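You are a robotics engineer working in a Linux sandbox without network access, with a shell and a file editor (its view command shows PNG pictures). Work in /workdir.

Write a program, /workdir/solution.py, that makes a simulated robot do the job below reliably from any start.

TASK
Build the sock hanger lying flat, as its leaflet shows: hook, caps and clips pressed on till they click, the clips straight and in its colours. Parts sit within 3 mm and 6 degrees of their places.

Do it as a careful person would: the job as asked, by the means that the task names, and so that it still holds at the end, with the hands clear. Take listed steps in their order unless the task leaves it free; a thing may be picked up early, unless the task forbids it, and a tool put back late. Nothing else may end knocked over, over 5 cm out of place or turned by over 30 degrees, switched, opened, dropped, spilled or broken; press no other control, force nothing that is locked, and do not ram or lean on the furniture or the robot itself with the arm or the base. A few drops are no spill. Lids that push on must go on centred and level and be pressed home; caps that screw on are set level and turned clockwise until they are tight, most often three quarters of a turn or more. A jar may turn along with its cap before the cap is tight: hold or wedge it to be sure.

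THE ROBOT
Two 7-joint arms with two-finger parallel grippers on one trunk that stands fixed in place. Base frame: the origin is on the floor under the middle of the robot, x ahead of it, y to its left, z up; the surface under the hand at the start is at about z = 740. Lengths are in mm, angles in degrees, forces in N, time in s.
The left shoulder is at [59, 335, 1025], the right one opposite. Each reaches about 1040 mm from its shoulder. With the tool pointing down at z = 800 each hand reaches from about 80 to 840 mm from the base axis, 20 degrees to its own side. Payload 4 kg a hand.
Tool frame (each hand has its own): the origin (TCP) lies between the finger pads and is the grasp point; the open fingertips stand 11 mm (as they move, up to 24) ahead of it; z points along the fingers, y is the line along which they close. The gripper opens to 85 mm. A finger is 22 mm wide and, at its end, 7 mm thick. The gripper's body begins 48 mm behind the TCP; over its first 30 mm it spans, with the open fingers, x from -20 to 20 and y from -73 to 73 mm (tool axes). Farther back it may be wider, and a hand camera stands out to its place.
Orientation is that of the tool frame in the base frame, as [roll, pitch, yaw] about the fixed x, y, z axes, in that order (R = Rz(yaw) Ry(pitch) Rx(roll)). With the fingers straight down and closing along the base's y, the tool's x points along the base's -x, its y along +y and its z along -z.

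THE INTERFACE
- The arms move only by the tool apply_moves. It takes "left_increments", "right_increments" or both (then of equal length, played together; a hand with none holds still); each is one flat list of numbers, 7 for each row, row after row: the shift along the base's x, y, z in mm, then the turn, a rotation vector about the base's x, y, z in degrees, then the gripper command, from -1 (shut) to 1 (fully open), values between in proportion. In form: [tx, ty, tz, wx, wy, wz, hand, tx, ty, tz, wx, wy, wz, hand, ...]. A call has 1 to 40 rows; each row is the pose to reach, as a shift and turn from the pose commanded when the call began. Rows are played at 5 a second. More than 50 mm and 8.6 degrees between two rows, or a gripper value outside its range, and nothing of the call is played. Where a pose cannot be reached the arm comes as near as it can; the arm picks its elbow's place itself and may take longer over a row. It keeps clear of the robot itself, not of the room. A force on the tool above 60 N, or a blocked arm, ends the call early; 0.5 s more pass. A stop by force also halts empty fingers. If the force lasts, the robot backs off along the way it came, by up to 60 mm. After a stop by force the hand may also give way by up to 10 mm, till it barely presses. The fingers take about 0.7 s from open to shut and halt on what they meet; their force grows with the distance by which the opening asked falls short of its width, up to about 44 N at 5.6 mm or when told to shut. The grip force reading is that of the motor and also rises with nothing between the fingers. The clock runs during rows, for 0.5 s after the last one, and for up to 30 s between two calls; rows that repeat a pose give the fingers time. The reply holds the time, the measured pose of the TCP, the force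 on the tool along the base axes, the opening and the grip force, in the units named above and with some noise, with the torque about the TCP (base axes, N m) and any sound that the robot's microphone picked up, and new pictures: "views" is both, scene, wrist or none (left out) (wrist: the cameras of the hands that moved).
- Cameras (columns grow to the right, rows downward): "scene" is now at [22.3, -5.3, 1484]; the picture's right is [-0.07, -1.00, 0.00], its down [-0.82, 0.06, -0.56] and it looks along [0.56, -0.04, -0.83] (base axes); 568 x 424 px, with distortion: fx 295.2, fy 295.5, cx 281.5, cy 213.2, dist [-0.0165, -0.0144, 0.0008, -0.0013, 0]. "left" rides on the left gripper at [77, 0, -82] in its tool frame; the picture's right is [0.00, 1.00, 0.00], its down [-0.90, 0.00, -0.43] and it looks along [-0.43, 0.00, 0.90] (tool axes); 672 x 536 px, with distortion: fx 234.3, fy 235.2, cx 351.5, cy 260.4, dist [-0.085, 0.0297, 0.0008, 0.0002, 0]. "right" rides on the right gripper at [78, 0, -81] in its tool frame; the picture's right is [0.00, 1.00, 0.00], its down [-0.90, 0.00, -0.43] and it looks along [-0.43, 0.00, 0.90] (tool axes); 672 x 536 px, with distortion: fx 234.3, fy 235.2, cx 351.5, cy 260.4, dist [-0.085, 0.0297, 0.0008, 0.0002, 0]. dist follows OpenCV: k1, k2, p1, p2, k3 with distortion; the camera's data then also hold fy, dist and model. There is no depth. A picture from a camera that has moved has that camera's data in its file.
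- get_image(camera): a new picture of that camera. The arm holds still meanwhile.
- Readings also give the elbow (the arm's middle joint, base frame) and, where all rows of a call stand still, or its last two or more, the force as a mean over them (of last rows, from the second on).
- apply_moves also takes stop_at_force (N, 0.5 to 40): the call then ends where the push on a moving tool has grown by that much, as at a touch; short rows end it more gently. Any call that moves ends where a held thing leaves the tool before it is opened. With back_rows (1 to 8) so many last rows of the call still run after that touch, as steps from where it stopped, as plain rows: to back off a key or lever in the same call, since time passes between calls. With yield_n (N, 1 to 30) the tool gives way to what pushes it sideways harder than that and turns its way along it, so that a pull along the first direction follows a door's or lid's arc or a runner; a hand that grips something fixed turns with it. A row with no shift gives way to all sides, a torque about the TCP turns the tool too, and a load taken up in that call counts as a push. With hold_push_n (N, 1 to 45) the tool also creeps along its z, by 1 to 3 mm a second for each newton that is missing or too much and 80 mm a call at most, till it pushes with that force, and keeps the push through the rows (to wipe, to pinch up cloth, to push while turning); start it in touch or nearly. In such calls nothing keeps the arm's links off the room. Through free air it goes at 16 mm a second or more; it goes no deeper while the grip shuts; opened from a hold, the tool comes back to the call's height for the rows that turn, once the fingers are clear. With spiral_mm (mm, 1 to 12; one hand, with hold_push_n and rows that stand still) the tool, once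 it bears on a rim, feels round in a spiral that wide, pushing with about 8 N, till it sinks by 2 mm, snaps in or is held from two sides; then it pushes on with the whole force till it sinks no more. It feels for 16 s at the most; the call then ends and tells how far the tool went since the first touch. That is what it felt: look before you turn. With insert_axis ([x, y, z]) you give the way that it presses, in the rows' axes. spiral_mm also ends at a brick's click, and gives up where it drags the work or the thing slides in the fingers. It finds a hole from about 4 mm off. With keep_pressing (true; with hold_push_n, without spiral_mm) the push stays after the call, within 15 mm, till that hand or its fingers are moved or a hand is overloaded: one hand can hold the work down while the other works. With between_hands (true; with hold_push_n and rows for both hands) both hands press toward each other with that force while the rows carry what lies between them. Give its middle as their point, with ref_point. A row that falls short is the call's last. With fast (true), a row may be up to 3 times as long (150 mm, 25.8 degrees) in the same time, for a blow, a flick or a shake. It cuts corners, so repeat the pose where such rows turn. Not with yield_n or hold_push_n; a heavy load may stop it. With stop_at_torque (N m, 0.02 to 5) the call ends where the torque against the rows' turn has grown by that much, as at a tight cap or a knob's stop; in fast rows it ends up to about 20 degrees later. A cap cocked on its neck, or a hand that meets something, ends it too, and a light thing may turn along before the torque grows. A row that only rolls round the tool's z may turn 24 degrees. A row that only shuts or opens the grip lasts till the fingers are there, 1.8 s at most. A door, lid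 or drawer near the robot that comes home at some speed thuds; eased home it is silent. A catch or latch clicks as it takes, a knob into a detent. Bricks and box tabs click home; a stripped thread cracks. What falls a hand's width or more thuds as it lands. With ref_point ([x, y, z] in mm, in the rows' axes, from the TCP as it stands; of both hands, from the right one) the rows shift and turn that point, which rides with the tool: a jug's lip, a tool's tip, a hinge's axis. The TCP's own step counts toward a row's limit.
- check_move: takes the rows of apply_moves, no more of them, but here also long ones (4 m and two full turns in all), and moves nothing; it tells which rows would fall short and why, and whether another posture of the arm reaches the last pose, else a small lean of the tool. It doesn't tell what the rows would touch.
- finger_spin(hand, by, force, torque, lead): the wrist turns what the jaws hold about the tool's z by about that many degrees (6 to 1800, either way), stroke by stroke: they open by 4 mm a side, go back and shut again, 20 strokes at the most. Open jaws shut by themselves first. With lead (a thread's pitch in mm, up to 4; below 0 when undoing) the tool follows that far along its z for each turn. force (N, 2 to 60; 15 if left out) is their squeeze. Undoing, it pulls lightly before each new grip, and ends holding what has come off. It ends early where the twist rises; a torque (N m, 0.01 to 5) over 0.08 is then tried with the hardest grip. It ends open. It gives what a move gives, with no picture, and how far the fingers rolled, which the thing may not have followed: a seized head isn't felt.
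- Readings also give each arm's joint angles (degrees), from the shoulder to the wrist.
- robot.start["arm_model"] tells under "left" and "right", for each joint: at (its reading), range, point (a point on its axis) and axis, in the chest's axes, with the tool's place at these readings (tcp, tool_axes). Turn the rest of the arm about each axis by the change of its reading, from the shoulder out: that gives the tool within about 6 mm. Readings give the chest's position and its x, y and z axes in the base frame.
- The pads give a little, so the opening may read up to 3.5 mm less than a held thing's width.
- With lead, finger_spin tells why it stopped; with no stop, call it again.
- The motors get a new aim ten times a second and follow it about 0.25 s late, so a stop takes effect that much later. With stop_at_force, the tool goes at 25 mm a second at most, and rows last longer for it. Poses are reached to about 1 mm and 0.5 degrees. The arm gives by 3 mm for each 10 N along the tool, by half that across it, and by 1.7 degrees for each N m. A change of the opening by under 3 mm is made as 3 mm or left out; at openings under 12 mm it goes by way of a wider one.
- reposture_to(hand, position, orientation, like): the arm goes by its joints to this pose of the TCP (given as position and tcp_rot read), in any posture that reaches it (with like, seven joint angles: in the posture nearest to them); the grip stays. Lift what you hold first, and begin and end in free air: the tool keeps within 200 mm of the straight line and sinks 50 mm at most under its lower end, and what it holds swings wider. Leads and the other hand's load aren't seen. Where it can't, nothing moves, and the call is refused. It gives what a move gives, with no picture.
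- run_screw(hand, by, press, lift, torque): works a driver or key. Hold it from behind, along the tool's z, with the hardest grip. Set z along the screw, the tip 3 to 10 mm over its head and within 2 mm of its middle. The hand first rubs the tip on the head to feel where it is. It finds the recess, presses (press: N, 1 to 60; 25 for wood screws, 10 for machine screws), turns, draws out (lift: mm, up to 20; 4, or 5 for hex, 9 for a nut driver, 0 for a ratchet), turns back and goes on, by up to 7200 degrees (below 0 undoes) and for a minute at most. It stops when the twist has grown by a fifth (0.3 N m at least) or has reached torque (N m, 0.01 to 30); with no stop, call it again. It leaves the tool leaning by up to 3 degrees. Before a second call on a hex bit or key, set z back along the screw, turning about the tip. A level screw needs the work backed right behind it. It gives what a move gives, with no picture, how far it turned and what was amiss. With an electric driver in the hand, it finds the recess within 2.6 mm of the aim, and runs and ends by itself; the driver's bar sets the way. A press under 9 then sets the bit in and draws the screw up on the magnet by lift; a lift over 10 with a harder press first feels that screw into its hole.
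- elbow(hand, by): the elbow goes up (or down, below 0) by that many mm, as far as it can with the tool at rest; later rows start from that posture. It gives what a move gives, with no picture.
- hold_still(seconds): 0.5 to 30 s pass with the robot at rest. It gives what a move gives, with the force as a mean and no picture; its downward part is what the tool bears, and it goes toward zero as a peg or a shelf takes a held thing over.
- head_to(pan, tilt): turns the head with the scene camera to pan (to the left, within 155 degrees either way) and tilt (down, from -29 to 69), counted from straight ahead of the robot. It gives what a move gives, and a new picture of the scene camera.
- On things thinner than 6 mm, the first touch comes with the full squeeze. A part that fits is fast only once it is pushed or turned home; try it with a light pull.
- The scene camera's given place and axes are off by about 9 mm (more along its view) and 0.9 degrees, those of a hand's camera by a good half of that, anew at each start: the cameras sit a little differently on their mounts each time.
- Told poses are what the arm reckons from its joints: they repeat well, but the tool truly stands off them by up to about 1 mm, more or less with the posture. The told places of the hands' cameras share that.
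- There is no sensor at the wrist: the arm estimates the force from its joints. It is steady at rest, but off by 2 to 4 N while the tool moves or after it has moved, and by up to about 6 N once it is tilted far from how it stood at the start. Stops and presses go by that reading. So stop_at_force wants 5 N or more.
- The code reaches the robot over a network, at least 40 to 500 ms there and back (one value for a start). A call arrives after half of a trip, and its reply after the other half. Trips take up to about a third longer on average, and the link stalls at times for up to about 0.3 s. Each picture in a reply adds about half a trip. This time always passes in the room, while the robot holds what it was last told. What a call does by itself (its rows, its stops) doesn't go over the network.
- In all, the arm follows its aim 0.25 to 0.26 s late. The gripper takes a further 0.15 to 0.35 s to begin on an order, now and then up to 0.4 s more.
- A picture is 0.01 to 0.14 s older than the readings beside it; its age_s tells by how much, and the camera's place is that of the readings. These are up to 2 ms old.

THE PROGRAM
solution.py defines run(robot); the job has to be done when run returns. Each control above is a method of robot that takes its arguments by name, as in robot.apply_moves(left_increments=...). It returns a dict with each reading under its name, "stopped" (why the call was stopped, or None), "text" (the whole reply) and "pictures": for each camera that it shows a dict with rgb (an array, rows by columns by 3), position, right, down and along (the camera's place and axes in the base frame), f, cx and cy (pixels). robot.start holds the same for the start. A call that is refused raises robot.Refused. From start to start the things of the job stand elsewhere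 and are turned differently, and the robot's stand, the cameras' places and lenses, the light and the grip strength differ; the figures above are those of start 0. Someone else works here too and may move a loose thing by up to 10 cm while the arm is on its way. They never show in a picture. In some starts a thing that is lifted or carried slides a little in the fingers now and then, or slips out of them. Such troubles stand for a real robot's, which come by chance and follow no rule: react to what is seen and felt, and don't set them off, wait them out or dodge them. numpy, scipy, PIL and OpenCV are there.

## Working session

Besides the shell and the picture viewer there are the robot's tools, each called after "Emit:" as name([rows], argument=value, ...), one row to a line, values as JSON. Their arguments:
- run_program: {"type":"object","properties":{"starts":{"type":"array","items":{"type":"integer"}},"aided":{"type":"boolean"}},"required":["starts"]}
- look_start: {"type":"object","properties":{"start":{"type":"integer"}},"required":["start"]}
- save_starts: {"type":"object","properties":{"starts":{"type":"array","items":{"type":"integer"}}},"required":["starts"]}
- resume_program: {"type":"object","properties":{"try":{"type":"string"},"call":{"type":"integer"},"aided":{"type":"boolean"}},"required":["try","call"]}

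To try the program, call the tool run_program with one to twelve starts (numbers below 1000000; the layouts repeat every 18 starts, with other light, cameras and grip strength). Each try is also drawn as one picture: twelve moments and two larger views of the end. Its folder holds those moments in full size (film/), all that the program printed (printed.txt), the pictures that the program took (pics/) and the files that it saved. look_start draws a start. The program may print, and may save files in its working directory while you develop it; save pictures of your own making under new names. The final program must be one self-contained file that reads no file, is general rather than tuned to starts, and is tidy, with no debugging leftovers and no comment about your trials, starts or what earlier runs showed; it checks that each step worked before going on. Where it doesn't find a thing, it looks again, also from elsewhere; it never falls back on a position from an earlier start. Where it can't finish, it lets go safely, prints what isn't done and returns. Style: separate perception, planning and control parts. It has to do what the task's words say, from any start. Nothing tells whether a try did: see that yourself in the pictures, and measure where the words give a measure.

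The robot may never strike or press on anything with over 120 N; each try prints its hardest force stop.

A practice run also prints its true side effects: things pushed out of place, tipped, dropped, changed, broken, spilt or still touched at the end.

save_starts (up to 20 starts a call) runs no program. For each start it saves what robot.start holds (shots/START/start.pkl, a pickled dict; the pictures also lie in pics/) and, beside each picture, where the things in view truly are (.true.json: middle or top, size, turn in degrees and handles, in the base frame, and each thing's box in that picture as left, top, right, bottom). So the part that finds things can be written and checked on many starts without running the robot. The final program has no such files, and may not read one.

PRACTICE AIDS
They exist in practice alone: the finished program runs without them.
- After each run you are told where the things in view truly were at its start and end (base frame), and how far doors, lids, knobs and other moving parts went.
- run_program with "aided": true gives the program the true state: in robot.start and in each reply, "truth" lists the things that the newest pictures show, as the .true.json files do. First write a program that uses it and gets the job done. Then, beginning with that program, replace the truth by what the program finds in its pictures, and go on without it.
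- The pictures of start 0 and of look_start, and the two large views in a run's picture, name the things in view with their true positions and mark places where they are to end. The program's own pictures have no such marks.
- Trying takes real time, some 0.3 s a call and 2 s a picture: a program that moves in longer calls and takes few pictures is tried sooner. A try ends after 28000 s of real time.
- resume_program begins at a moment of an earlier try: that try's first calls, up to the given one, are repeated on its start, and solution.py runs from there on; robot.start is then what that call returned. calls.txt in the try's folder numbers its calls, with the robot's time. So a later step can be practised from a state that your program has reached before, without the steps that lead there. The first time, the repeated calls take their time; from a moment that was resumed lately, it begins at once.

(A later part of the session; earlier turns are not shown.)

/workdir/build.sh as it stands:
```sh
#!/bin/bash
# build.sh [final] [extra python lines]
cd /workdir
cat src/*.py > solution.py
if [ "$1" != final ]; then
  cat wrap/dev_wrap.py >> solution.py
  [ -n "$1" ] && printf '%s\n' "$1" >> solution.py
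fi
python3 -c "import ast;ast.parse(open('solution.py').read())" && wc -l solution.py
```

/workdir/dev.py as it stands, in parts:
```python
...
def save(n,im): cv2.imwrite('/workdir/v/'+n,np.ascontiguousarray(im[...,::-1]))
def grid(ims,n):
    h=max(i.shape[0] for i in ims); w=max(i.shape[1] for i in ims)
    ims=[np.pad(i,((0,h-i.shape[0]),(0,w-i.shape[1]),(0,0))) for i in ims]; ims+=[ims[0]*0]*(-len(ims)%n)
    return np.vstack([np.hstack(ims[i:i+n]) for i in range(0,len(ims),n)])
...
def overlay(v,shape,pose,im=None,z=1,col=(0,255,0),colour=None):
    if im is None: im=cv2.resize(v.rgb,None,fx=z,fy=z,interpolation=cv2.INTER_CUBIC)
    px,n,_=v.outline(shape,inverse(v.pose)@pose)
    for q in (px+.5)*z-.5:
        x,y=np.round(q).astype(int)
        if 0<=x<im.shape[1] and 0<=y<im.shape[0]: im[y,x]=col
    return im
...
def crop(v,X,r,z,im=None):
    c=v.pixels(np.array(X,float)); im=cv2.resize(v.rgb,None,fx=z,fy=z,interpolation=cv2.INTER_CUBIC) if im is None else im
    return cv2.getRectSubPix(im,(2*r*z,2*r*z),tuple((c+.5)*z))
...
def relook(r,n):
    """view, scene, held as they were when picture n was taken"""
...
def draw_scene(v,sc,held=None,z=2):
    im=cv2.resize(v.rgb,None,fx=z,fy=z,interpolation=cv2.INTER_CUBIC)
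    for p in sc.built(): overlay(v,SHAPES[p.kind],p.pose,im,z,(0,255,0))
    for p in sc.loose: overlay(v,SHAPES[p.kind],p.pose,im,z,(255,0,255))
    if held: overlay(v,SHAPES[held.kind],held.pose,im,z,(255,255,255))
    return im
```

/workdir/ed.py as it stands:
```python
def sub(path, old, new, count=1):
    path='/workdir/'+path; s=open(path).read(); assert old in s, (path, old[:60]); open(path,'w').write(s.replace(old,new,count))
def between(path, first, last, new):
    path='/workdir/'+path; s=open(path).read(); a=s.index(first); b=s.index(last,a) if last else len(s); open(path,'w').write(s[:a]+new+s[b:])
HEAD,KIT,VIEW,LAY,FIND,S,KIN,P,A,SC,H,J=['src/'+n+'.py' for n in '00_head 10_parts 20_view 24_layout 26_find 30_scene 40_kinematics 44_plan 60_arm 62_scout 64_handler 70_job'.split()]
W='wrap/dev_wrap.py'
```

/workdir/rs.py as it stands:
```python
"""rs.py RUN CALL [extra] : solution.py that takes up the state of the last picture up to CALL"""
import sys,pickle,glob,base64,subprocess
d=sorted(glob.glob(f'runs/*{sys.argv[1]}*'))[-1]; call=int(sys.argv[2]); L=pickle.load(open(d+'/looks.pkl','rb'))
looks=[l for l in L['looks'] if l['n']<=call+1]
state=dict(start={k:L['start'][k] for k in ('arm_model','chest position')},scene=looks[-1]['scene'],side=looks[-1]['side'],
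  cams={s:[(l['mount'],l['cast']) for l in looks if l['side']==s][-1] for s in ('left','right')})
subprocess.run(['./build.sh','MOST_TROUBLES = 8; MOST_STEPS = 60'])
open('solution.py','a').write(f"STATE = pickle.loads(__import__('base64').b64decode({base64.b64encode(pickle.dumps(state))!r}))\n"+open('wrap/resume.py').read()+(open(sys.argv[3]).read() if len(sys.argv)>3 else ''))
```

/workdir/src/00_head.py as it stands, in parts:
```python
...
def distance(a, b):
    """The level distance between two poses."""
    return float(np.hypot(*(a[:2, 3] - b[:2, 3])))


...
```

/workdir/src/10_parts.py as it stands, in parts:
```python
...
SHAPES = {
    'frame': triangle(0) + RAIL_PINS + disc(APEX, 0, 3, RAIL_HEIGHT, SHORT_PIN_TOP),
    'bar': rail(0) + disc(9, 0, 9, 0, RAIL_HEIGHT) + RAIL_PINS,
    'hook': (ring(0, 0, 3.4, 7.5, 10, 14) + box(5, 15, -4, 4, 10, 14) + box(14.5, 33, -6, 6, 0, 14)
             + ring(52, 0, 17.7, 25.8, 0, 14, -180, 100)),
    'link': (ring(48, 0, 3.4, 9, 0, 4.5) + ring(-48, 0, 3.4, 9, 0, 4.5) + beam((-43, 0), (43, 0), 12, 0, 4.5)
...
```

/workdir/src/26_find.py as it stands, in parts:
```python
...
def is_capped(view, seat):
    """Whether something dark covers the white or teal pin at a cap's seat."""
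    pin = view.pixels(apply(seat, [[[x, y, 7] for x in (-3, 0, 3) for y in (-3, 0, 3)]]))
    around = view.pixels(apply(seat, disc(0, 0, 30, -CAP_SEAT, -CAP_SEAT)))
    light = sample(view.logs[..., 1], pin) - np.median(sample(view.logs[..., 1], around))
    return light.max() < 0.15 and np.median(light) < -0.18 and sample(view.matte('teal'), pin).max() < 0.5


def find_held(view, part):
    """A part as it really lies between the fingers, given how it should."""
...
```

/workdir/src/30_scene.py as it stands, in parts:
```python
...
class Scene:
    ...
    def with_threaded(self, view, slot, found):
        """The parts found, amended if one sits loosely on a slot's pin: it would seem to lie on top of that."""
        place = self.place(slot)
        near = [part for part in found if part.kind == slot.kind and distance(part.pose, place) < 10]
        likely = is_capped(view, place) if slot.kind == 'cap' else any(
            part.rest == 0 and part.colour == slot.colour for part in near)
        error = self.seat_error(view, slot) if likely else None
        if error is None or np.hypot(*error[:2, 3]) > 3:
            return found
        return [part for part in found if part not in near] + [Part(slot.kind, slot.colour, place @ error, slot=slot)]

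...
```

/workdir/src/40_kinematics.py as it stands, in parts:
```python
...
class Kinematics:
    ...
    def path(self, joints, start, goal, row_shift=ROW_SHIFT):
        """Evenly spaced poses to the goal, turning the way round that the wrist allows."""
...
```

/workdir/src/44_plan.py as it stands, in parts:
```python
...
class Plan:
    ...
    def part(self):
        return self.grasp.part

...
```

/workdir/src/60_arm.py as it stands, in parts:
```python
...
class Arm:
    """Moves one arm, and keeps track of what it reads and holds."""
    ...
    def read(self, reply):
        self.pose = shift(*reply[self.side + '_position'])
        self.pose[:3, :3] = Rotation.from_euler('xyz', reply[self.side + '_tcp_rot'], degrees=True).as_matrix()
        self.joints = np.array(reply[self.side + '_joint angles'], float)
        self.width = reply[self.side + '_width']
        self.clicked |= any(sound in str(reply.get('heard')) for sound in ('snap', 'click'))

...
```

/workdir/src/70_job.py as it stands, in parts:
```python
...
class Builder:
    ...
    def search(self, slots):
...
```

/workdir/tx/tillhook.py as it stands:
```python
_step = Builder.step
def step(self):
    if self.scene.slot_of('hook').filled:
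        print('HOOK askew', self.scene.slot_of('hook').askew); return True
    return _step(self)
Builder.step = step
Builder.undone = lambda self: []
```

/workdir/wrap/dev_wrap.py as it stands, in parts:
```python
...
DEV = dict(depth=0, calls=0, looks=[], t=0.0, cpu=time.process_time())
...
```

Emit:
resume_program(try="043_start79", call=147)

```text
start 79: the program ran to its end; ended at 1017 s after 471 calls; force stops 0; side effects: none; picture: runs/059_start79/film.png
truly, at the start (base frame, mm): white hanger frame middle [665.0, 35.0, 760.0], turned -90.0 degrees; teal hanger bar middle [524.0, 2.0, 760.0], turned 91.0 degrees; grey hanger link middle [737.0, 262.0, 755.0], turned 166.0 degrees; grey hanger link middle [735.0, -201.0, 755.0], turned 69.0 degrees; teal hanger hook middle [758.0, -83.0, 756.0], turned 168.0 degrees; black press cap middle [807.0, 393.0, 746.0], turned 89.0 degrees; black press cap middle [743.0, 61.0, 755.0], turned -126.0 degrees; black press cap middle [699.0, -327.0, 755.0], turned 136.0 degrees; black press cap middle [832.0, -281.0, 746.0], turned 37.0 degrees; red hanger clip middle [469.0, 129.0, 756.0], turned 6.0 degrees; yellow hanger clip middle [471.0, -191.0, 756.0], turned -6.0 degrees; blue hanger clip middle [461.0, 461.0, 756.0], turned -130.0 degrees; blue hanger clip middle [580.0, -270.0, 756.0], turned -90.0 degrees; yellow hanger clip middle [481.0, -411.0, 755.0], turned 7.0 degrees; red hanger clip middle [597.0, 235.0, 756.0], turned -85.0 degrees; blue hanger clip middle [646.0, -181.0, 756.0], turned 172.0 degrees
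truly, at the end (base frame, mm): white hanger frame middle [673.0, 32.0, 760.0], turned -90.0 degrees; teal hanger bar middle [554.0, 33.0, 760.0], turned -90.0 degrees; grey hanger link middle [599.0, 182.0, 765.0], turned 89.0 degrees; grey hanger link middle [599.0, -118.0, 765.0], turned 89.0 degrees; teal hanger hook middle [731.0, 32.0, 756.0], turned -89.0 degrees; black press cap middle [648.0, 182.0, 770.0], turned 88.0 degrees; black press cap middle [550.0, 183.0, 770.0], turned -135.0 degrees; black press cap middle [648.0, -118.0, 770.0], turned 135.0 degrees; black press cap middle [549.0, -117.0, 770.0], turned 36.0 degrees; red hanger clip middle [614.0, -84.0, 756.0], turned -90.0 degrees; yellow hanger clip middle [607.0, -169.0, 756.0], turned -90.0 degrees; blue hanger clip middle [461.0, 461.0, 756.0], turned -130.0 degrees; blue hanger clip middle [580.0, -270.0, 756.0], turned -90.0 degrees; yellow hanger clip middle [614.0, 101.0, 756.0], turned -90.0 degrees; red hanger clip middle [614.0, 146.0, 756.0], turned -90.0 degrees; blue hanger clip middle [655.0, -228.0, 756.0], turned -90.0 degrees
Trouble: the right link doesn't lie on its pins
Trouble: the frame's right cap didn't click
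Trouble: INJECTED loss on the bar's right cap
Trouble: the frame's left cap didn't click
Trouble: the frame's left cap didn't click
Trouble: the frame's clip 1 didn't click
Trouble: the part for the frame's clip 3 is held badly
Trouble: INJECTED loss on the frame's clip 6
Trouble: the part for the frame's clip 4 is held badly
Trouble: the frame's clip 5 didn't click
Trouble: the frame's clip 5 didn't click
Trouble: the fingers met something at the blue clip
Not done: the frame's clip 3, the frame's clip 4, the bar's clip 1, the bar's clip 2, the bar's clip 3, the bar's clip 4, the bar's clip 5, the bar's clip 6
```

```bash
cd /workdir && ./lg 059_start79 g "fill|pick|TROUBLE|MUTED|on<|held |ease|straighten|gone" | cut -c1-150
```

```text
10:> pick G(grey link r0 [737.5 262.4 748.8 h-103.8] s0.85 tool[737.0 260.2 777.1 y76.2 p12.0 r-0.0] w12.0 o28.0)
18: held grey link r0 [553.1 218.5 782.4 h-0.2 t1.0] s0.86 moved [ 0.28 -0.42 1.52] [-0.13 1.06 -0.31]
39: > fill <the left link> grey link r0 [593.7 183.8 758.8 h0.0] s0.85 on<the left link>
50:> pick G(grey link r0 [735.0 -201.4 748.8 h159.1] s0.85 tool[733.7 -200.8 776.4 y-20.9 p8.0 r-0.0] w12.0 o38.0)
58: held grey link r0 [706.7 -181.5 792.0 h0.1 t2.0] s0.84 moved [0.06 0.17 1.37] [-0.04 2.33 -0.05]
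73:> pick G(grey link r0 [705.9 -181.4 748.8 h0.0] s0.78 tool[703.6 -181.4 777.1 y0.0 p12.0 r-0.0] w12.0 o28.0)
81: held grey link r0 [553.8 -152.1 780.7 h0.1 t0.1] s0.87 moved [-0.13 -0.03 0.02] [-0.07 -0.17 0.05]
102: !! TROUBLE the right link doesn't lie on its pins
126:> pick G(grey link r2 [602.3 -116.3 771.2 h106.3 t171.4] s0.80 tool[601.4 -116.9 779.8 y0.2 p8.0 r-0.0] w13.2 o39.2)
130: > ease_off_work G(grey link r2 [602.3 -116.3 771.2 h106.3 t171.4] s0.80 tool[601.4 -116.9 779.8 y0.2 p8.0 r-0.0] w13.2 o39.2)
139: held grey link r2 [522.2 -163.3 804.7 h121.2 t168.8] s0.85 moved [-7.44 0.08 1.86] [ -0.02 -11.29 0.05]
154:> pick G(grey link r0 [526.7 -169.6 748.8 h121.2] s0.88 tool[525.5 -167.6 777.1 y-58.8 p12.0 r-0.0] w12.0 o28.0)
162: held grey link r0 [554.5 -151.3 782.6 h0.2 t2.5] s0.89 moved [ 0.02 -0.17 1.81] [-0.1 2.58 0.04]
183: > fill <the right link> grey link r0 [594.6 -116.9 758.8 h0.3] s0.88 on<the right link>
193:> pick G(black cap r0 [698.4 -327.5 748.8 h0.0] s0.98 tool[696.1 -327.5 776.6 y-0.0 p12.0 r-0.0] w16.0 o32.0)
201: held black cap r0 [642.1 -142.5 784.8 h0.3 t0.2] s0.98 moved [-0.38 -0.13 -0.76] [ 0. -0. 0.]
209: MUTED PRESS
212: > press_home black cap r0 [642.4 -116.3 763.8 h0.2] s0.98 on<the frame's right cap>
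222: MUTED PRESS
223: !! TROUBLE the frame's right cap didn't click
241: fresh black cap r0 [644.6 -116.6 763.8 h0.4] s0.00 on<the frame's right cap> moved [0.8 0.43 0. ]
243:> press_home black cap r0 [644.6 -116.6 763.8 h0.4] s0.00 on<the frame's right cap>
256: > fill <the frame's right cap> black cap r0 [644.6 -116.6 763.8 h0.4] s0.00 on<the frame's right cap>
271:> pick G(black cap r0 [831.8 -281.6 739.8 h0.0] s0.97 tool[829.5 -281.6 767.6 y-0.0 p12.0 r-0.0] w16.0 o32.0)
279: held black cap r0 [546.8 -142.1 785.0 h0.5] s0.97 moved [-0.35 -0.33 -0.75] [ 0. 0. -0.]
288: !! TROUBLE INJECTED loss on the bar's right cap
300: new black cap r0 [547.0 -117.8 763.8 h0.5] s0.00 on<the bar's right cap>
307: fresh black cap r0 [546.7 -116.7 763.8 h0.5] s0.00 on<the bar's right cap> moved [-0.25 1.1 0. ]
308:> press_home black cap r0 [546.7 -116.7 763.8 h0.5] s0.00 on<the bar's right cap>
322: > fill <the bar's right cap> black cap r0 [546.7 -116.7 763.8 h0.5] s0.00 on<the bar's right cap>
338:> pick G(black cap r0 [706.5 118.6 748.8 h0.0] s0.98 tool[704.2 118.6 776.6 y-0.0 p12.0 r-0.0] w16.0 o32.0)
346: held black cap r0 [640.7 207.8 785.9 h0.4 t0.1] s0.99 moved [-0.19 -0.37 -0.17] [0. 0. 0.]
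354: MUTED PRESS
357: > press_home black cap r0 [640.9 183.5 763.8 h0.5] s0.98 on<the frame's left cap>
368: MUTED PRESS
369: !! TROUBLE the frame's left cap didn't click
387: fresh black cap r0 [642.6 183.7 763.8 h0.3] s0.00 on<the frame's left cap> moved [ 0.1 -1.32 0. ]
389:> press_home black cap r0 [642.6 183.7 763.8 h0.3] s0.00 on<the frame's left cap>
400: MUTED PRESS
401: !! TROUBLE the frame's left cap didn't click
419: fresh black cap r0 [642.9 183.5 763.8 h0.2] s0.00 on<the frame's left cap> moved [-0.17 -1.31 0. ]
429: fresh black cap r0 [642.8 183.2 763.8 h0.2] s0.00 on<the frame's left cap> moved [-0.1 -0.31 0. ]
430: gone black cap r1 [660.4 189.3 759.2 h-156.3 t66.5] s0.79
432:< next_plan Plan(left G(black cap r0 [642.8 183.2 763.8 h0.2] s0.00 on<the frame's left cap> tool[641.3 183.2 789.9 y0.2 p8.0 r-0.0] w16.0 o42.0) 
433:> pick G(black cap r0 [642.8 183.2 763.8 h0.2] s0.00 on<the frame's left cap> tool[641.3 183.2 789.9 y0.2 p8.0 r-0.0] w16.0 o42.0)
437: > ease_off_work G(black cap r0 [642.8 183.2 763.8 h0.2] s0.00 on<the frame's left cap> tool[641.3 183.2 789.9 y0.2 p8.0 r-0.0] w16.0 o42.0)
446: held black cap r0 [679.5 214.1 791.5 h0.2 t0.1] s0.97 moved [-2.78 -0.28 0.5 ] [-0. -0. 0.]
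460: gone black cap r1 [661.9 -114.3 760.1 h-157.0 t66.5] s0.81
470:> pick G(black cap r0 [806.5 393.4 739.8 h0.0] s0.93 tool[804.3 393.4 767.6 y-0.0 p12.0 r-0.0] w16.0 o32.0)
478: held black cap r0 [641.1 206.9 784.8 h-0.0] s0.98 moved [-0.65 -0.7 -0.14] [ 0. -0. -0.]
490: > fill <the frame's left cap> black cap r0 [641.5 181.4 763.8 h0.4] s0.93 on<the frame's left cap>
506:> pick G(black cap r0 [683.6 215.5 748.8 h0.0] s0.99 tool[681.3 215.5 776.6 y-0.0 p12.0 r-0.0] w16.0 o32.0)
514: held black cap r0 [543.5 207.9 785.5 h0.5 t0.4] s0.99 moved [-0.83 -0.57 -0.25] [0. 0. 0.]
525: > fill <the bar's left cap> black cap r0 [544.3 183.3 763.8 h0.5] s0.99 on<the bar's left cap>
541:> pick G(red clip r0 [631.0 238.0 748.8 h5.3] s0.77 tool[604.7 235.6 777.2 y5.3 p12.0 r-0.0] w18.6 o34.6)
549: held red clip r0 [626.1 145.6 771.0 h-0.1 t0.5] s0.81 moved [-0.34 -0.5 0.55] [ 0. -0.29 -0.57]
557: MUTED PRESS
560: > press_home red clip r0 [642.8 146.6 748.8 h0.2] s0.77 on<the frame's clip 1>
570: MUTED PRESS
571: !! TROUBLE the frame's clip 1 didn't click
589: fresh red clip r0 [644.7 146.3 748.8 h-0.0] s0.00 on<the frame's clip 1> moved [-0.77 -1.47 0. ]
590:> press_home red clip r0 [644.7 146.3 748.8 h-0.0] s0.00 on<the frame's clip 1>
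604: > fill <the frame's clip 1> red clip r0 [644.7 146.3 748.8 h-0.0] s0.00 on<the frame's clip 1>
619:> pick G(blue clip r0 [526.1 311.1 748.8 h-27.2] s0.85 tool[505.3 321.8 776.2 y-27.2 p4.0 r-0.0] w18.6 o34.6)
627: held blue clip r0 [631.7 53.2 773.0 h-0.7 t6.4] s0.71 moved [ 1.99 -0.56 1.37] [-0. -6.24 -0.14]
628: !! TROUBLE the part for the frame's clip 3 is held badly
635: held blue clip r0 [602.9 251.2 789.5 h0.5 t0.7] s0.79 moved [-1.01 0.09 -1.1 ] [-0.08 0.61 -0.04]
661:> pick G(red clip r0 [688.6 286.9 748.8 h0.3] s0.79 tool[662.1 286.8 777.2 y0.3 p12.0 r-0.0] w18.6 o34.6)
669: held red clip r0 [627.1 -84.7 770.8 h-1.0 t0.2] s0.79 moved [-0.49 -0.29 -0.1 ] [ 0.14 0.16 -0.83]
679: !! TROUBLE INJECTED loss on the frame's clip 6
691: new red clip r0 [645.3 -85.9 748.8 h-0.2] s0.00 on<the frame's clip 6>
698: fresh red clip r0 [644.3 -84.1 748.8 h0.2] s0.00 on<the frame's clip 6> moved [-1.03 1.82 0. ]
699:> press_home red clip r0 [644.3 -84.1 748.8 h0.2] s0.00 on<the frame's clip 6>
713: > fill <the frame's clip 6> red clip r0 [644.3 -84.1 748.8 h0.2] s0.00 on<the frame's clip 6>
728:> pick G(blue clip r0 [689.1 -229.9 748.8 h-0.2] s0.86 tool[662.7 -229.8 777.2 y-0.2 p12.0 r-0.0] w18.6 o34.6)
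736: held blue clip r0 [630.7 7.4 773.9 h-0.7 t8.1] s0.76 moved [ 1.17 -0.64 2.75] [ 0.08 -8.08 -0.5 ]
737: !! TROUBLE the part for the frame's clip 4 is held badly
744: held blue clip r0 [688.4 -229.0 790.0 h-0.1 t0.4] s0.82 moved [-0.12 0.05 -0.65] [ 0.06 0.46 -0.12]
770:> pick G(yellow clip r0 [474.1 -157.8 748.8 h84.1] s0.71 tool[471.4 -184.0 777.2 y84.1 p12.0 r-0.0] w18.6 o34.6)
778: held yellow clip r0 [629.1 -39.0 770.5 h-0.7 t0.4] s0.60 moved [-0.7 -0.5 -0.23] [ 0.06 -0.38 -0.49]
786: MUTED PRESS
789: > press_home yellow clip r0 [644.9 -38.9 748.8 h-0.4] s0.71 on<the frame's clip 5>
799: MUTED PRESS
800: !! TROUBLE the frame's clip 5 didn't click
818: fresh yellow clip r0 [645.3 -38.1 748.8 h-1.0] s0.00 on<the frame's clip 5> moved [-0.97 1.04 0. ]
819:> press_home yellow clip r0 [645.3 -38.1 748.8 h-1.0] s0.00 on<the frame's clip 5>
829: MUTED PRESS
830: !! TROUBLE the frame's clip 5 didn't click
848: fresh yellow clip r0 [645.2 -38.6 748.8 h-0.5] s0.00 on<the frame's clip 5> moved [-1.21 0.8 0. ]
850:< next_plan Plan(right G(yellow clip r0 [645.2 -38.6 748.8 h-0.5] s0.00 on<the frame's clip 5> tool[619.8 -38.4 776.3 y-0.5 p8.0 r-0.0] w18.0 o44.
851:> look_at yellow clip r0 [645.2 -38.6 748.8 h-0.5] s0.00 on<the frame's clip 5> -0.48
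856: fresh yellow clip r0 [645.8 -38.7 748.8 h-0.4] s0.00 on<the frame's clip 5> moved [ 0.58 -0.06 0. ]
858:< next_plan Plan(right G(yellow clip r0 [645.8 -38.7 748.8 h-0.4] s0.00 on<the frame's clip 5> tool[620.4 -38.5 776.3 y-0.4 p8.0 r-0.0] w18.0 o44.
859:> pick G(yellow clip r0 [645.8 -38.7 748.8 h-0.4] s0.00 on<the frame's clip 5> tool[620.4 -38.5 776.3 y-0.4 p8.0 r-0.0] w18.0 o44.0)
863: > ease_off_work G(yellow clip r0 [645.8 -38.7 748.8 h-0.4] s0.00 on<the frame's clip 5> tool[620.4 -38.5 776.3 y-0.4 p8.0 r-0.0] w18.0 o44.0)
871: held yellow clip r0 [642.4 -169.5 792.3 h-0.3 t1.0] s0.69 moved [1.97 0.15 1.01] [ 0.08 -1.03 0.03]
886:> pick G(blue clip r0 [613.8 -270.9 748.8 h-0.1] s0.86 tool[587.4 -270.8 777.2 y-0.1 p12.0 r-0.0] w18.6 o28.6)
891: !! TROUBLE the fingers met something at the blue clip
915:> pick G(yellow clip r0 [432.2 -287.2 748.8 h134.4] s0.74 tool[450.7 -306.1 777.2 y134.4 p12.0 r-0.0] w18.6 o34.6)
923: held yellow clip r0 [632.7 -39.5 770.7 h-0.4 t1.0] s0.63 moved [ 2.83 -0.35 0.25] [ 0.04 -0.86 -0.22]
934: > fill <the frame's clip 5> yellow clip r0 [645.7 -38.7 748.8 h-0.3] s0.74 on<the frame's clip 5>
960:> pick G(yellow clip r0 [476.8 -377.9 753.3 h97.0 t10.2] s0.78 tool[480.0 -404.1 775.4 y97.0 p8.0 r-0.0] w18.6 o44.6)
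969: held yellow clip r0 [531.4 -181.2 789.9 h-0.5 t0.9] s0.73 moved [-0.83 -0.07 -0.68] [ 0.09 1. -0.57]
984:> pick G(yellow clip r0 [534.0 -181.6 748.8 h0.4] s0.69 tool[507.6 -181.8 777.2 y0.4 p12.0 r-0.0] w18.6 o34.6)
994: held yellow clip r0 [630.6 99.6 770.8 h-0.7 t0.4] s0.62 moved [-0.72 -0.1 -0.22] [ 0.2 0.06 -0.65]
1005: > fill <the frame's clip 2> yellow clip r0 [647.5 99.7 748.8 h-0.0] s0.69 on<the frame's clip 2>
```

```bash
cd /workdir && grep -l "held badly" runs/*/log.txt; ./lg 059_start79 624 628;  ./lg 059_start79 733 737; ./lg 059_start79 884 892; python3 - <<'E'
import glob,re,numpy as np,collections
c=collections.defaultdict(list)
for f in sorted(glob.glob('runs/04[03]*/log.txt')+glob.glob('runs/03[345]*/log.txt')):
    L=open(f).read().split('\n'); slot=None
    for l in L:
        if l.startswith('> mount'): slot=l[8:]
        elif l.startswith('> '): slot=None
        m=re.search(r'held (\w+) clip r0 \[.* t([\d.]+)\] s([\d.]+)',l)
        if m and slot: c[slot,m[1]].append((float(m[2]),float(m[3])))
for k,v in sorted(c.items()): v=np.array(v); print(k,len(v),np.sort(v[:,0])[-4:],np.sort(v[:,1])[:3])
E
```

```text
runs/018_start1/log.txt
runs/019_start5/log.txt
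runs/035_start63/log.txt
runs/040_start74/log.txt
runs/059_start79/log.txt
> mount <the frame's clip 3>
 #288 726s l 11 [606.5 53.9 798.6 y-0.7 p4.2 r-0.0] F [ 1. -0. -1.] w18.4
 #289 picture 290_left
 held blue clip r0 [631.7 53.2 773.0 h-0.7 t6.4] s0.71 moved [ 1.99 -0.56 1.37] [-0. -6.24 -0.14]
 !! TROUBLE the part for the frame's clip 3 is held badly
> mount <the frame's clip 4>
 #339 804s r 10 [603.0 8.1 798.8 y-0.3 p12.1 r-0.2] F [-0. -1. -1.] w18.4
 #340 picture 341_right
 held blue clip r0 [630.7 7.4 773.9 h-0.7 t8.1] s0.76 moved [ 1.17 -0.64 2.75] [ 0.08 -8.08 -0.5 ]
 !! TROUBLE the part for the frame's clip 4 is held badly
< next_plan Plan(right G(blue clip r0 [613.8 -270.9 748.8 h-0.1] s0.86 tool[587.4 -270.8 777.2 y-0.1 p12.0 r-0.0] w18.6 o28.6) -> <the frame's clip 4>) (0.0s)
> pick G(blue clip r0 [613.8 -270.9 748.8 h-0.1] s0.86 tool[587.4 -270.8 777.2 y-0.1 p12.0 r-0.0] w18.6 o28.6)
 #405 895s r 5 [586.7 -270.6 801.3 y-0.1 p11.7 r0.0] F [ 0. -1. -0.] w28.9
 #406 897s r 8 [588.1 -270.6 780.9 y-0.2 p12.4 r-0.0] F [-3. -2. 6.] w29.3 s8
 #407 898s r 2 [587.9 -270.6 782.6 y-0.2 p12.3 r0.2] F [-1. -1. -2.] w28.9
 #408 900s r 5 [588.3 -271.0 780.6 y-0.1 p12.1 r-0.3] F [0. 1. 4.] w29.3 s8
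 !! TROUBLE the fingers met something at the blue clip
> recover 1
("<the bar's clip 1>", 'blue') 31 [0.9 1.  1.  1.1] [0.7  0.74 0.75]
("<the bar's clip 2>", 'red') 32 [0.8 0.9 0.9 6.9] [0.75 0.76 0.76]
("<the bar's clip 3>", 'yellow') 30 [0.8 0.8 0.9 1.5] [0.63 0.64 0.65]
("<the bar's clip 4>", 'yellow') 30 [0.7 1.  1.3 2.8] [0.63 0.63 0.64]
("<the bar's clip 5>", 'red') 31 [0.8 0.8 0.9 0.9] [0.77 0.77 0.78]
("<the bar's clip 6>", 'blue') 32 [0.8 0.8 1.  1.1] [0.75 0.76 0.76]
("<the frame's clip 1>", 'red') 31 [0.8 0.9 0.9 1. ] [0.69 0.72 0.76]
("<the frame's clip 2>", 'yellow') 33 [0.8 1.  3.1 3.3] [0.29 0.59 0.61]
("<the frame's clip 3>", 'blue') 31 [1.1 1.2 1.2 1.4] [0.68 0.68 0.68]
("<the frame's clip 4>", 'blue') 31 [0.9 0.9 1.  1.1] [0.67 0.71 0.71]
("<the frame's clip 5>", 'yellow') 32 [0.8 0.9 2.6 4.9] [0.61 0.62 0.62]
("<the frame's clip 6>", 'red') 31 [0.7 0.7 0.7 2.1] [0.73 0.74 0.75]
```

```bash
cd /workdir && cat > t_tmp.py <<'E'
from dev import *
ims=[]
for r,n in (('059_start79',290),('059_start79',341)):
    v,sc,held=relook(r,n); f=find_held(v,held)
    im=overlay(v,SHAPES['clip'],held.pose,None,4,(255,255,255)); overlay(v,SHAPES['clip'],f.pose,im,4,(255,0,0))
    ims.append(crop(v,held.middle,80,4,im))
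v,sc,held=relook('059_start79',405); im=draw_scene(v,sc,None,3); ims.append(crop(v,[580,-270,755],106,3,im))
save('t.png',grid(ims,3))
E
python3 t_tmp.py
```

```text
(no output)
```

View /workdir/v/t.png

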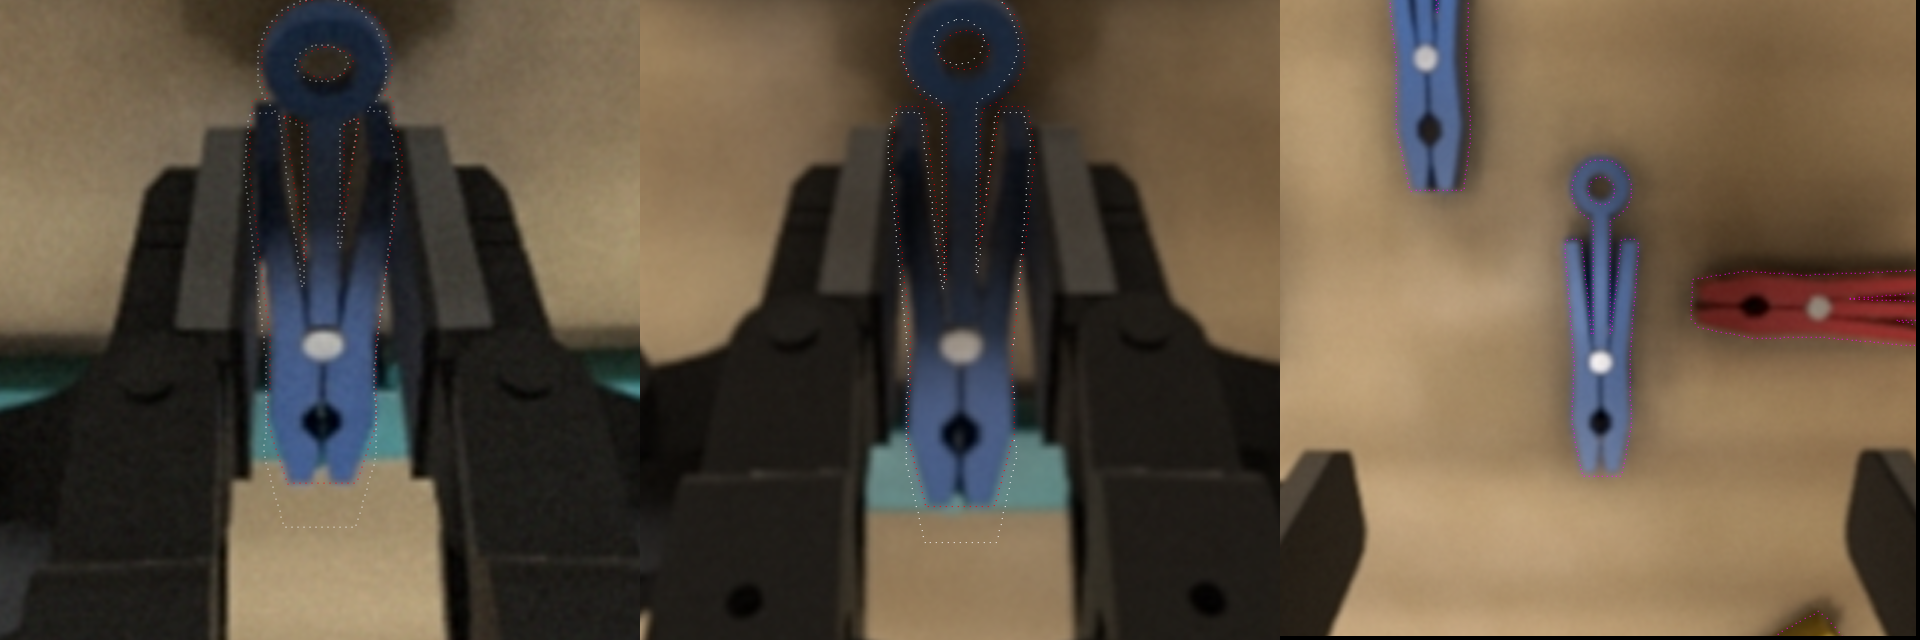

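```bash
cd /workdir && python3 - <<'E'
import sys; sys.path.insert(0,'/workdir')
from ed import *
sub(S,'''        near = [part for part in found if part.kind == slot.kind and distance(part.pose, place) < 10]
        likely = is_capped(view, place) if slot.kind == 'cap' else any(
            part.rest == 0 and part.colour == slot.colour for part in near)
''','''        near = [part for part in found if part.kind == slot.kind and distance(part.pose, place) < 14]
        likely = is_capped(view, place) if slot.kind == 'cap' else any(
            part.colour == slot.colour and (part.rest == 0 or part.kind == 'link') for part in near)
''')
E
cat tx/tillhook.py > tx/ramp.py; cat >> tx/ramp.py <<'E'
PRESS_FORCES = (28, 30, 32, 34, 36, 38, 40, 42, 45)
_play = Arm.play
def play(self, poses, **o):
    r = _play(self, poses, **o)
    if 'hold_push_n' in o or self.opening == 0 and not self.grasp: print(o.get('hold_push_n'), DEV['reply'][self.side + '_contact_force'][2], (DEV['reply'].get(self.side + '_mean force') or [0] * 3)[2], bool(r), DEV['reply'].get('heard'), end=' | ')
    return r
Arm.play = play
E
python3 - <<'E'
import glob,re,collections
for f in sorted(glob.glob('/workdir/runs/04[03]*/log.txt')+glob.glob('/workdir/runs/03[345]*/log.txt')):
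    c=collections.Counter()
    for l in open(f):
        if l.startswith('> mount'): k='hook' if 'hook' in l else 'cap' if 'cap' in l else 'clip'
        if 'HEARD snap' in l:
            m=re.search(r"hold_push_n': (\d+)",l); c[k,m and m[1]]+=1
    print(f.split('/')[-2],dict(c))
E
python3 rs.py 043_start80 97 tx/ramp.py
```

```text
033_start51 {('hook', '32'): 1, ('cap', '32'): 4, ('clip', '32'): 12}
033_start52 {('hook', '32'): 1, ('cap', '32'): 4, ('clip', '32'): 12}
033_start53 {('hook', '32'): 1, ('cap', '32'): 4, ('clip', '32'): 12}
033_start54 {('hook', '32'): 1, ('cap', '32'): 4, ('clip', '32'): 12}
033_start55 {('hook', '32'): 1, ('cap', '32'): 4, ('clip', '32'): 11, ('clip', '45'): 1}
033_start56 {('hook', '45'): 1, ('cap', '32'): 4, ('clip', '32'): 11, ('clip', '45'): 1}
034_start57 {('hook', '32'): 1, ('cap', '32'): 4, ('clip', '32'): 10, ('clip', '45'): 2}
034_start58 {('hook', '32'): 1, ('cap', '32'): 4, ('clip', '32'): 12}
034_start59 {('hook', '32'): 1, ('cap', '32'): 4, ('clip', '32'): 11, ('clip', '45'): 1}
034_start60 {('hook', '32'): 1, ('cap', '32'): 4, ('clip', '32'): 11, ('clip', '45'): 1}
034_start61 {('hook', '32'): 1, ('cap', '32'): 4, ('clip', '32'): 12}
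034_start62 {('hook', '45'): 1, ('cap', '32'): 4, ('clip', '32'): 12}
035_start63 {('hook', '45'): 1, ('cap', '32'): 4, ('clip', '32'): 12}
035_start64 {('hook', '32'): 1, ('cap', '32'): 4, ('clip', '32'): 11, ('clip', '45'): 1}
035_start65 {('hook', '32'): 1, ('cap', '32'): 4, ('clip', '32'): 12}
035_start66 {('hook', '45'): 1, ('cap', '32'): 4, ('clip', '32'): 12}
035_start67 {('hook', '45'): 1}
035_start68 {('hook', '32'): 1, ('cap', '32'): 4, ('clip', '32'): 10, ('clip', '45'): 1, ('clip', None): 1}
040_start69 {('hook', '32'): 1, ('cap', '32'): 4, ('clip', '32'): 12}
040_start70 {('hook', '45'): 1, ('cap', '32'): 4, ('clip', '45'): 1, ('clip', '32'): 11}
040_start71 {('hook', '45'): 1, ('cap', '32'): 4, ('clip', '32'): 11, ('clip', '45'): 1}
040_start72 {('hook', '32'): 1, ('cap', '32'): 4, ('clip', '32'): 8}
040_start73 {('hook', '32'): 1, ('cap', '32'): 4, ('clip', '32'): 12}
040_start74 {('hook', '32'): 1, ('cap', '32'): 4, ('clip', '32'): 11, ('clip', '45'): 1}
043_start75 {('hook', '45'): 1, ('cap', '32'): 4, ('clip', '32'): 10, ('clip', None): 1, ('clip', '45'): 1}
043_start76 {('hook', '32'): 1, ('cap', '32'): 4, ('clip', '32'): 12}
043_start77 {('hook', '32'): 1, ('cap', '32'): 4, ('clip', '32'): 11, ('clip', '45'): 1}
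043_start78 {('hook', '45'): 1, ('cap', '32'): 4, ('clip', '45'): 1, ('clip', '32'): 11}
043_start79 {('hook', '45'): 1, ('cap', '32'): 4, ('clip', '32'): 12}
043_start80 {('hook', '45'): 1, ('cap', '32'): 4, ('clip', '32'): 11, ('clip', '45'): 1}
043_start81 {('hook', '32'): 1, ('cap', '32'): 4, ('clip', '32'): 11, ('clip', '45'): 1}
043_start90 {('hook', '32'): 1, ('cap', '32'): 4, ('clip', '32'): 12}
2879 solution.py
```

```bash
cd /workdir && ls && wc -l src/*.py && cat build.sh && cat tx/ramp.py
```

```text
ba.py
base.py
build.sh
cal0.pkl
cam.py
data
dev.py
dev_data.py
ed.py
ex
final_v1.py
kin_test.py
lg
ortho.py
pics
rs.py
runs
shots
show_true.py
sm
solution.py
src
src_bak1
src_bak2
src_bak3
src_bak4
start0
t_bar.py
t_cal.py
t_cap.py
t_cap2.py
t_col.py
t_comp.py
t_crop.py
t_crop2.py
t_dark.py
t_find.py
t_heldlink.py
t_lay2.py
t_layout.py
t_leaf.py
t_link.py
t_lk.py
t_lk_data.py
t_ov.py
t_ov2.py
t_plan.py
t_route.py
t_shape.py
t_sim.py
t_stem.py
t_tmp.py
t_tmp2.py
t_track.py
tx
v
wrap
    94 src/00_head.py
   202 src/10_parts.py
   257 src/20_view.py
   149 src/24_layout.py
   297 src/26_find.py
   224 src/30_scene.py
   234 src/40_kinematics.py
   528 src/44_plan.py
   169 src/60_arm.py
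   179 src/62_scout.py
   292 src/64_handler.py
   152 src/70_job.py
  2777 total
#!/bin/bash
# build.sh [final] [extra python lines]
cd /workdir
cat src/*.py > solution.py
if [ "$1" != final ]; then
  cat wrap/dev_wrap.py >> solution.py
  [ -n "$1" ] && printf '%s\n' "$1" >> solution.py
fi
python3 -c "import ast;ast.parse(open('solution.py').read())" && wc -l solution.py
_step = Builder.step
def step(self):
    if self.scene.slot_of('hook').filled:
        print('HOOK askew', self.scene.slot_of('hook').askew); return True
    return _step(self)
Builder.step = step
Builder.undone = lambda self: []
PRESS_FORCES = (28, 30, 32, 34, 36, 38, 40, 42, 45)
_play = Arm.play
def play(self, poses, **o):
    r = _play(self, poses, **o)
    if 'hold_push_n' in o or self.opening == 0 and not self.grasp: print(o.get('hold_push_n'), DEV['reply'][self.side + '_contact_force'][2], (DEV['reply'].get(self.side + '_mean force') or [0] * 3)[2], bool(r), DEV['reply'].get('heard'), end=' | ')
    return r
Arm.play = play
```

Emit:
resume_program(try="043_start80", call=97)

```text
start 80: the program ran to its end; ended at 212 s after 18 calls; force stops 0; side effects: none; picture: runs/060_start80/film.png
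truly, at the start (base frame, mm): white hanger frame middle [615.0, 85.0, 760.0], turned -90.0 degrees; teal hanger bar middle [429.0, 85.0, 760.0], turned -90.0 degrees; grey hanger link middle [715.0, 518.0, 755.0], turned -49.0 degrees; grey hanger link middle [889.0, -176.0, 746.0], turned 50.0 degrees; teal hanger hook middle [739.0, -117.0, 754.0], turned -5.0 degrees; black press cap middle [705.0, 324.0, 755.0], turned -147.0 degrees; black press cap middle [621.0, 492.0, 755.0], turned 2.0 degrees; black press cap middle [661.0, -201.0, 755.0], turned -111.0 degrees; black press cap middle [618.0, -281.0, 755.0], turned 113.0 degrees; red hanger clip middle [527.0, 458.0, 756.0], turned 101.0 degrees; yellow hanger clip middle [417.0, -115.0, 756.0], turned 111.0 degrees; blue hanger clip middle [393.0, 304.0, 757.0], turned -84.0 degrees; blue hanger clip middle [530.0, -265.0, 756.0], turned 33.0 degrees; yellow hanger clip middle [450.0, -381.0, 749.0], turned -2.0 degrees; red hanger clip middle [408.0, 538.0, 747.0], turned -80.0 degrees; blue hanger clip middle [543.0, -162.0, 756.0], turned 125.0 degrees
truly, at the end (base frame, mm): white hanger frame middle [616.0, 86.0, 760.0], turned -90.0 degrees; teal hanger bar middle [430.0, 85.0, 760.0], turned -90.0 degrees; grey hanger link middle [715.0, 518.0, 755.0], turned -49.0 degrees; grey hanger link middle [889.0, -176.0, 746.0], turned 50.0 degrees; teal hanger hook middle [674.0, 86.0, 756.0], turned -90.0 degrees; black press cap middle [705.0, 324.0, 755.0], turned -147.0 degrees; black press cap middle [621.0, 492.0, 755.0], turned 2.0 degrees; black press cap middle [661.0, -201.0, 755.0], turned -111.0 degrees; black press cap middle [618.0, -281.0, 755.0], turned 113.0 degrees; red hanger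 clip middle [527.0, 458.0, 756.0], turned 102.0 degrees; yellow hanger clip middle [417.0, -115.0, 756.0], turned 111.0 degrees; blue hanger clip middle [392.0, 304.0, 757.0], turned -84.0 degrees; blue hanger clip middle [530.0, -265.0, 756.0], turned 33.0 degrees; yellow hanger clip middle [450.0, -381.0, 749.0], turned -2.0 degrees; red hanger clip middle [408.0, 538.0, 747.0], turned -80.0 degrees; blue hanger clip middle [543.0, -162.0, 756.0], turned 125.0 degrees
None 1.3 1.24 False None | None 0.3 0 False None | None 4.1 0 False None | 28 29.1 28.1 False None | 30 32.5 32.51 False None | 32 33.8 33.95 False None | 34 36.8 36.53 False None | 36 1.8 38.0 True snap | None 0.0 0 False None | HOOK askew 0.09438920670269049
The sock hanger is built.
```

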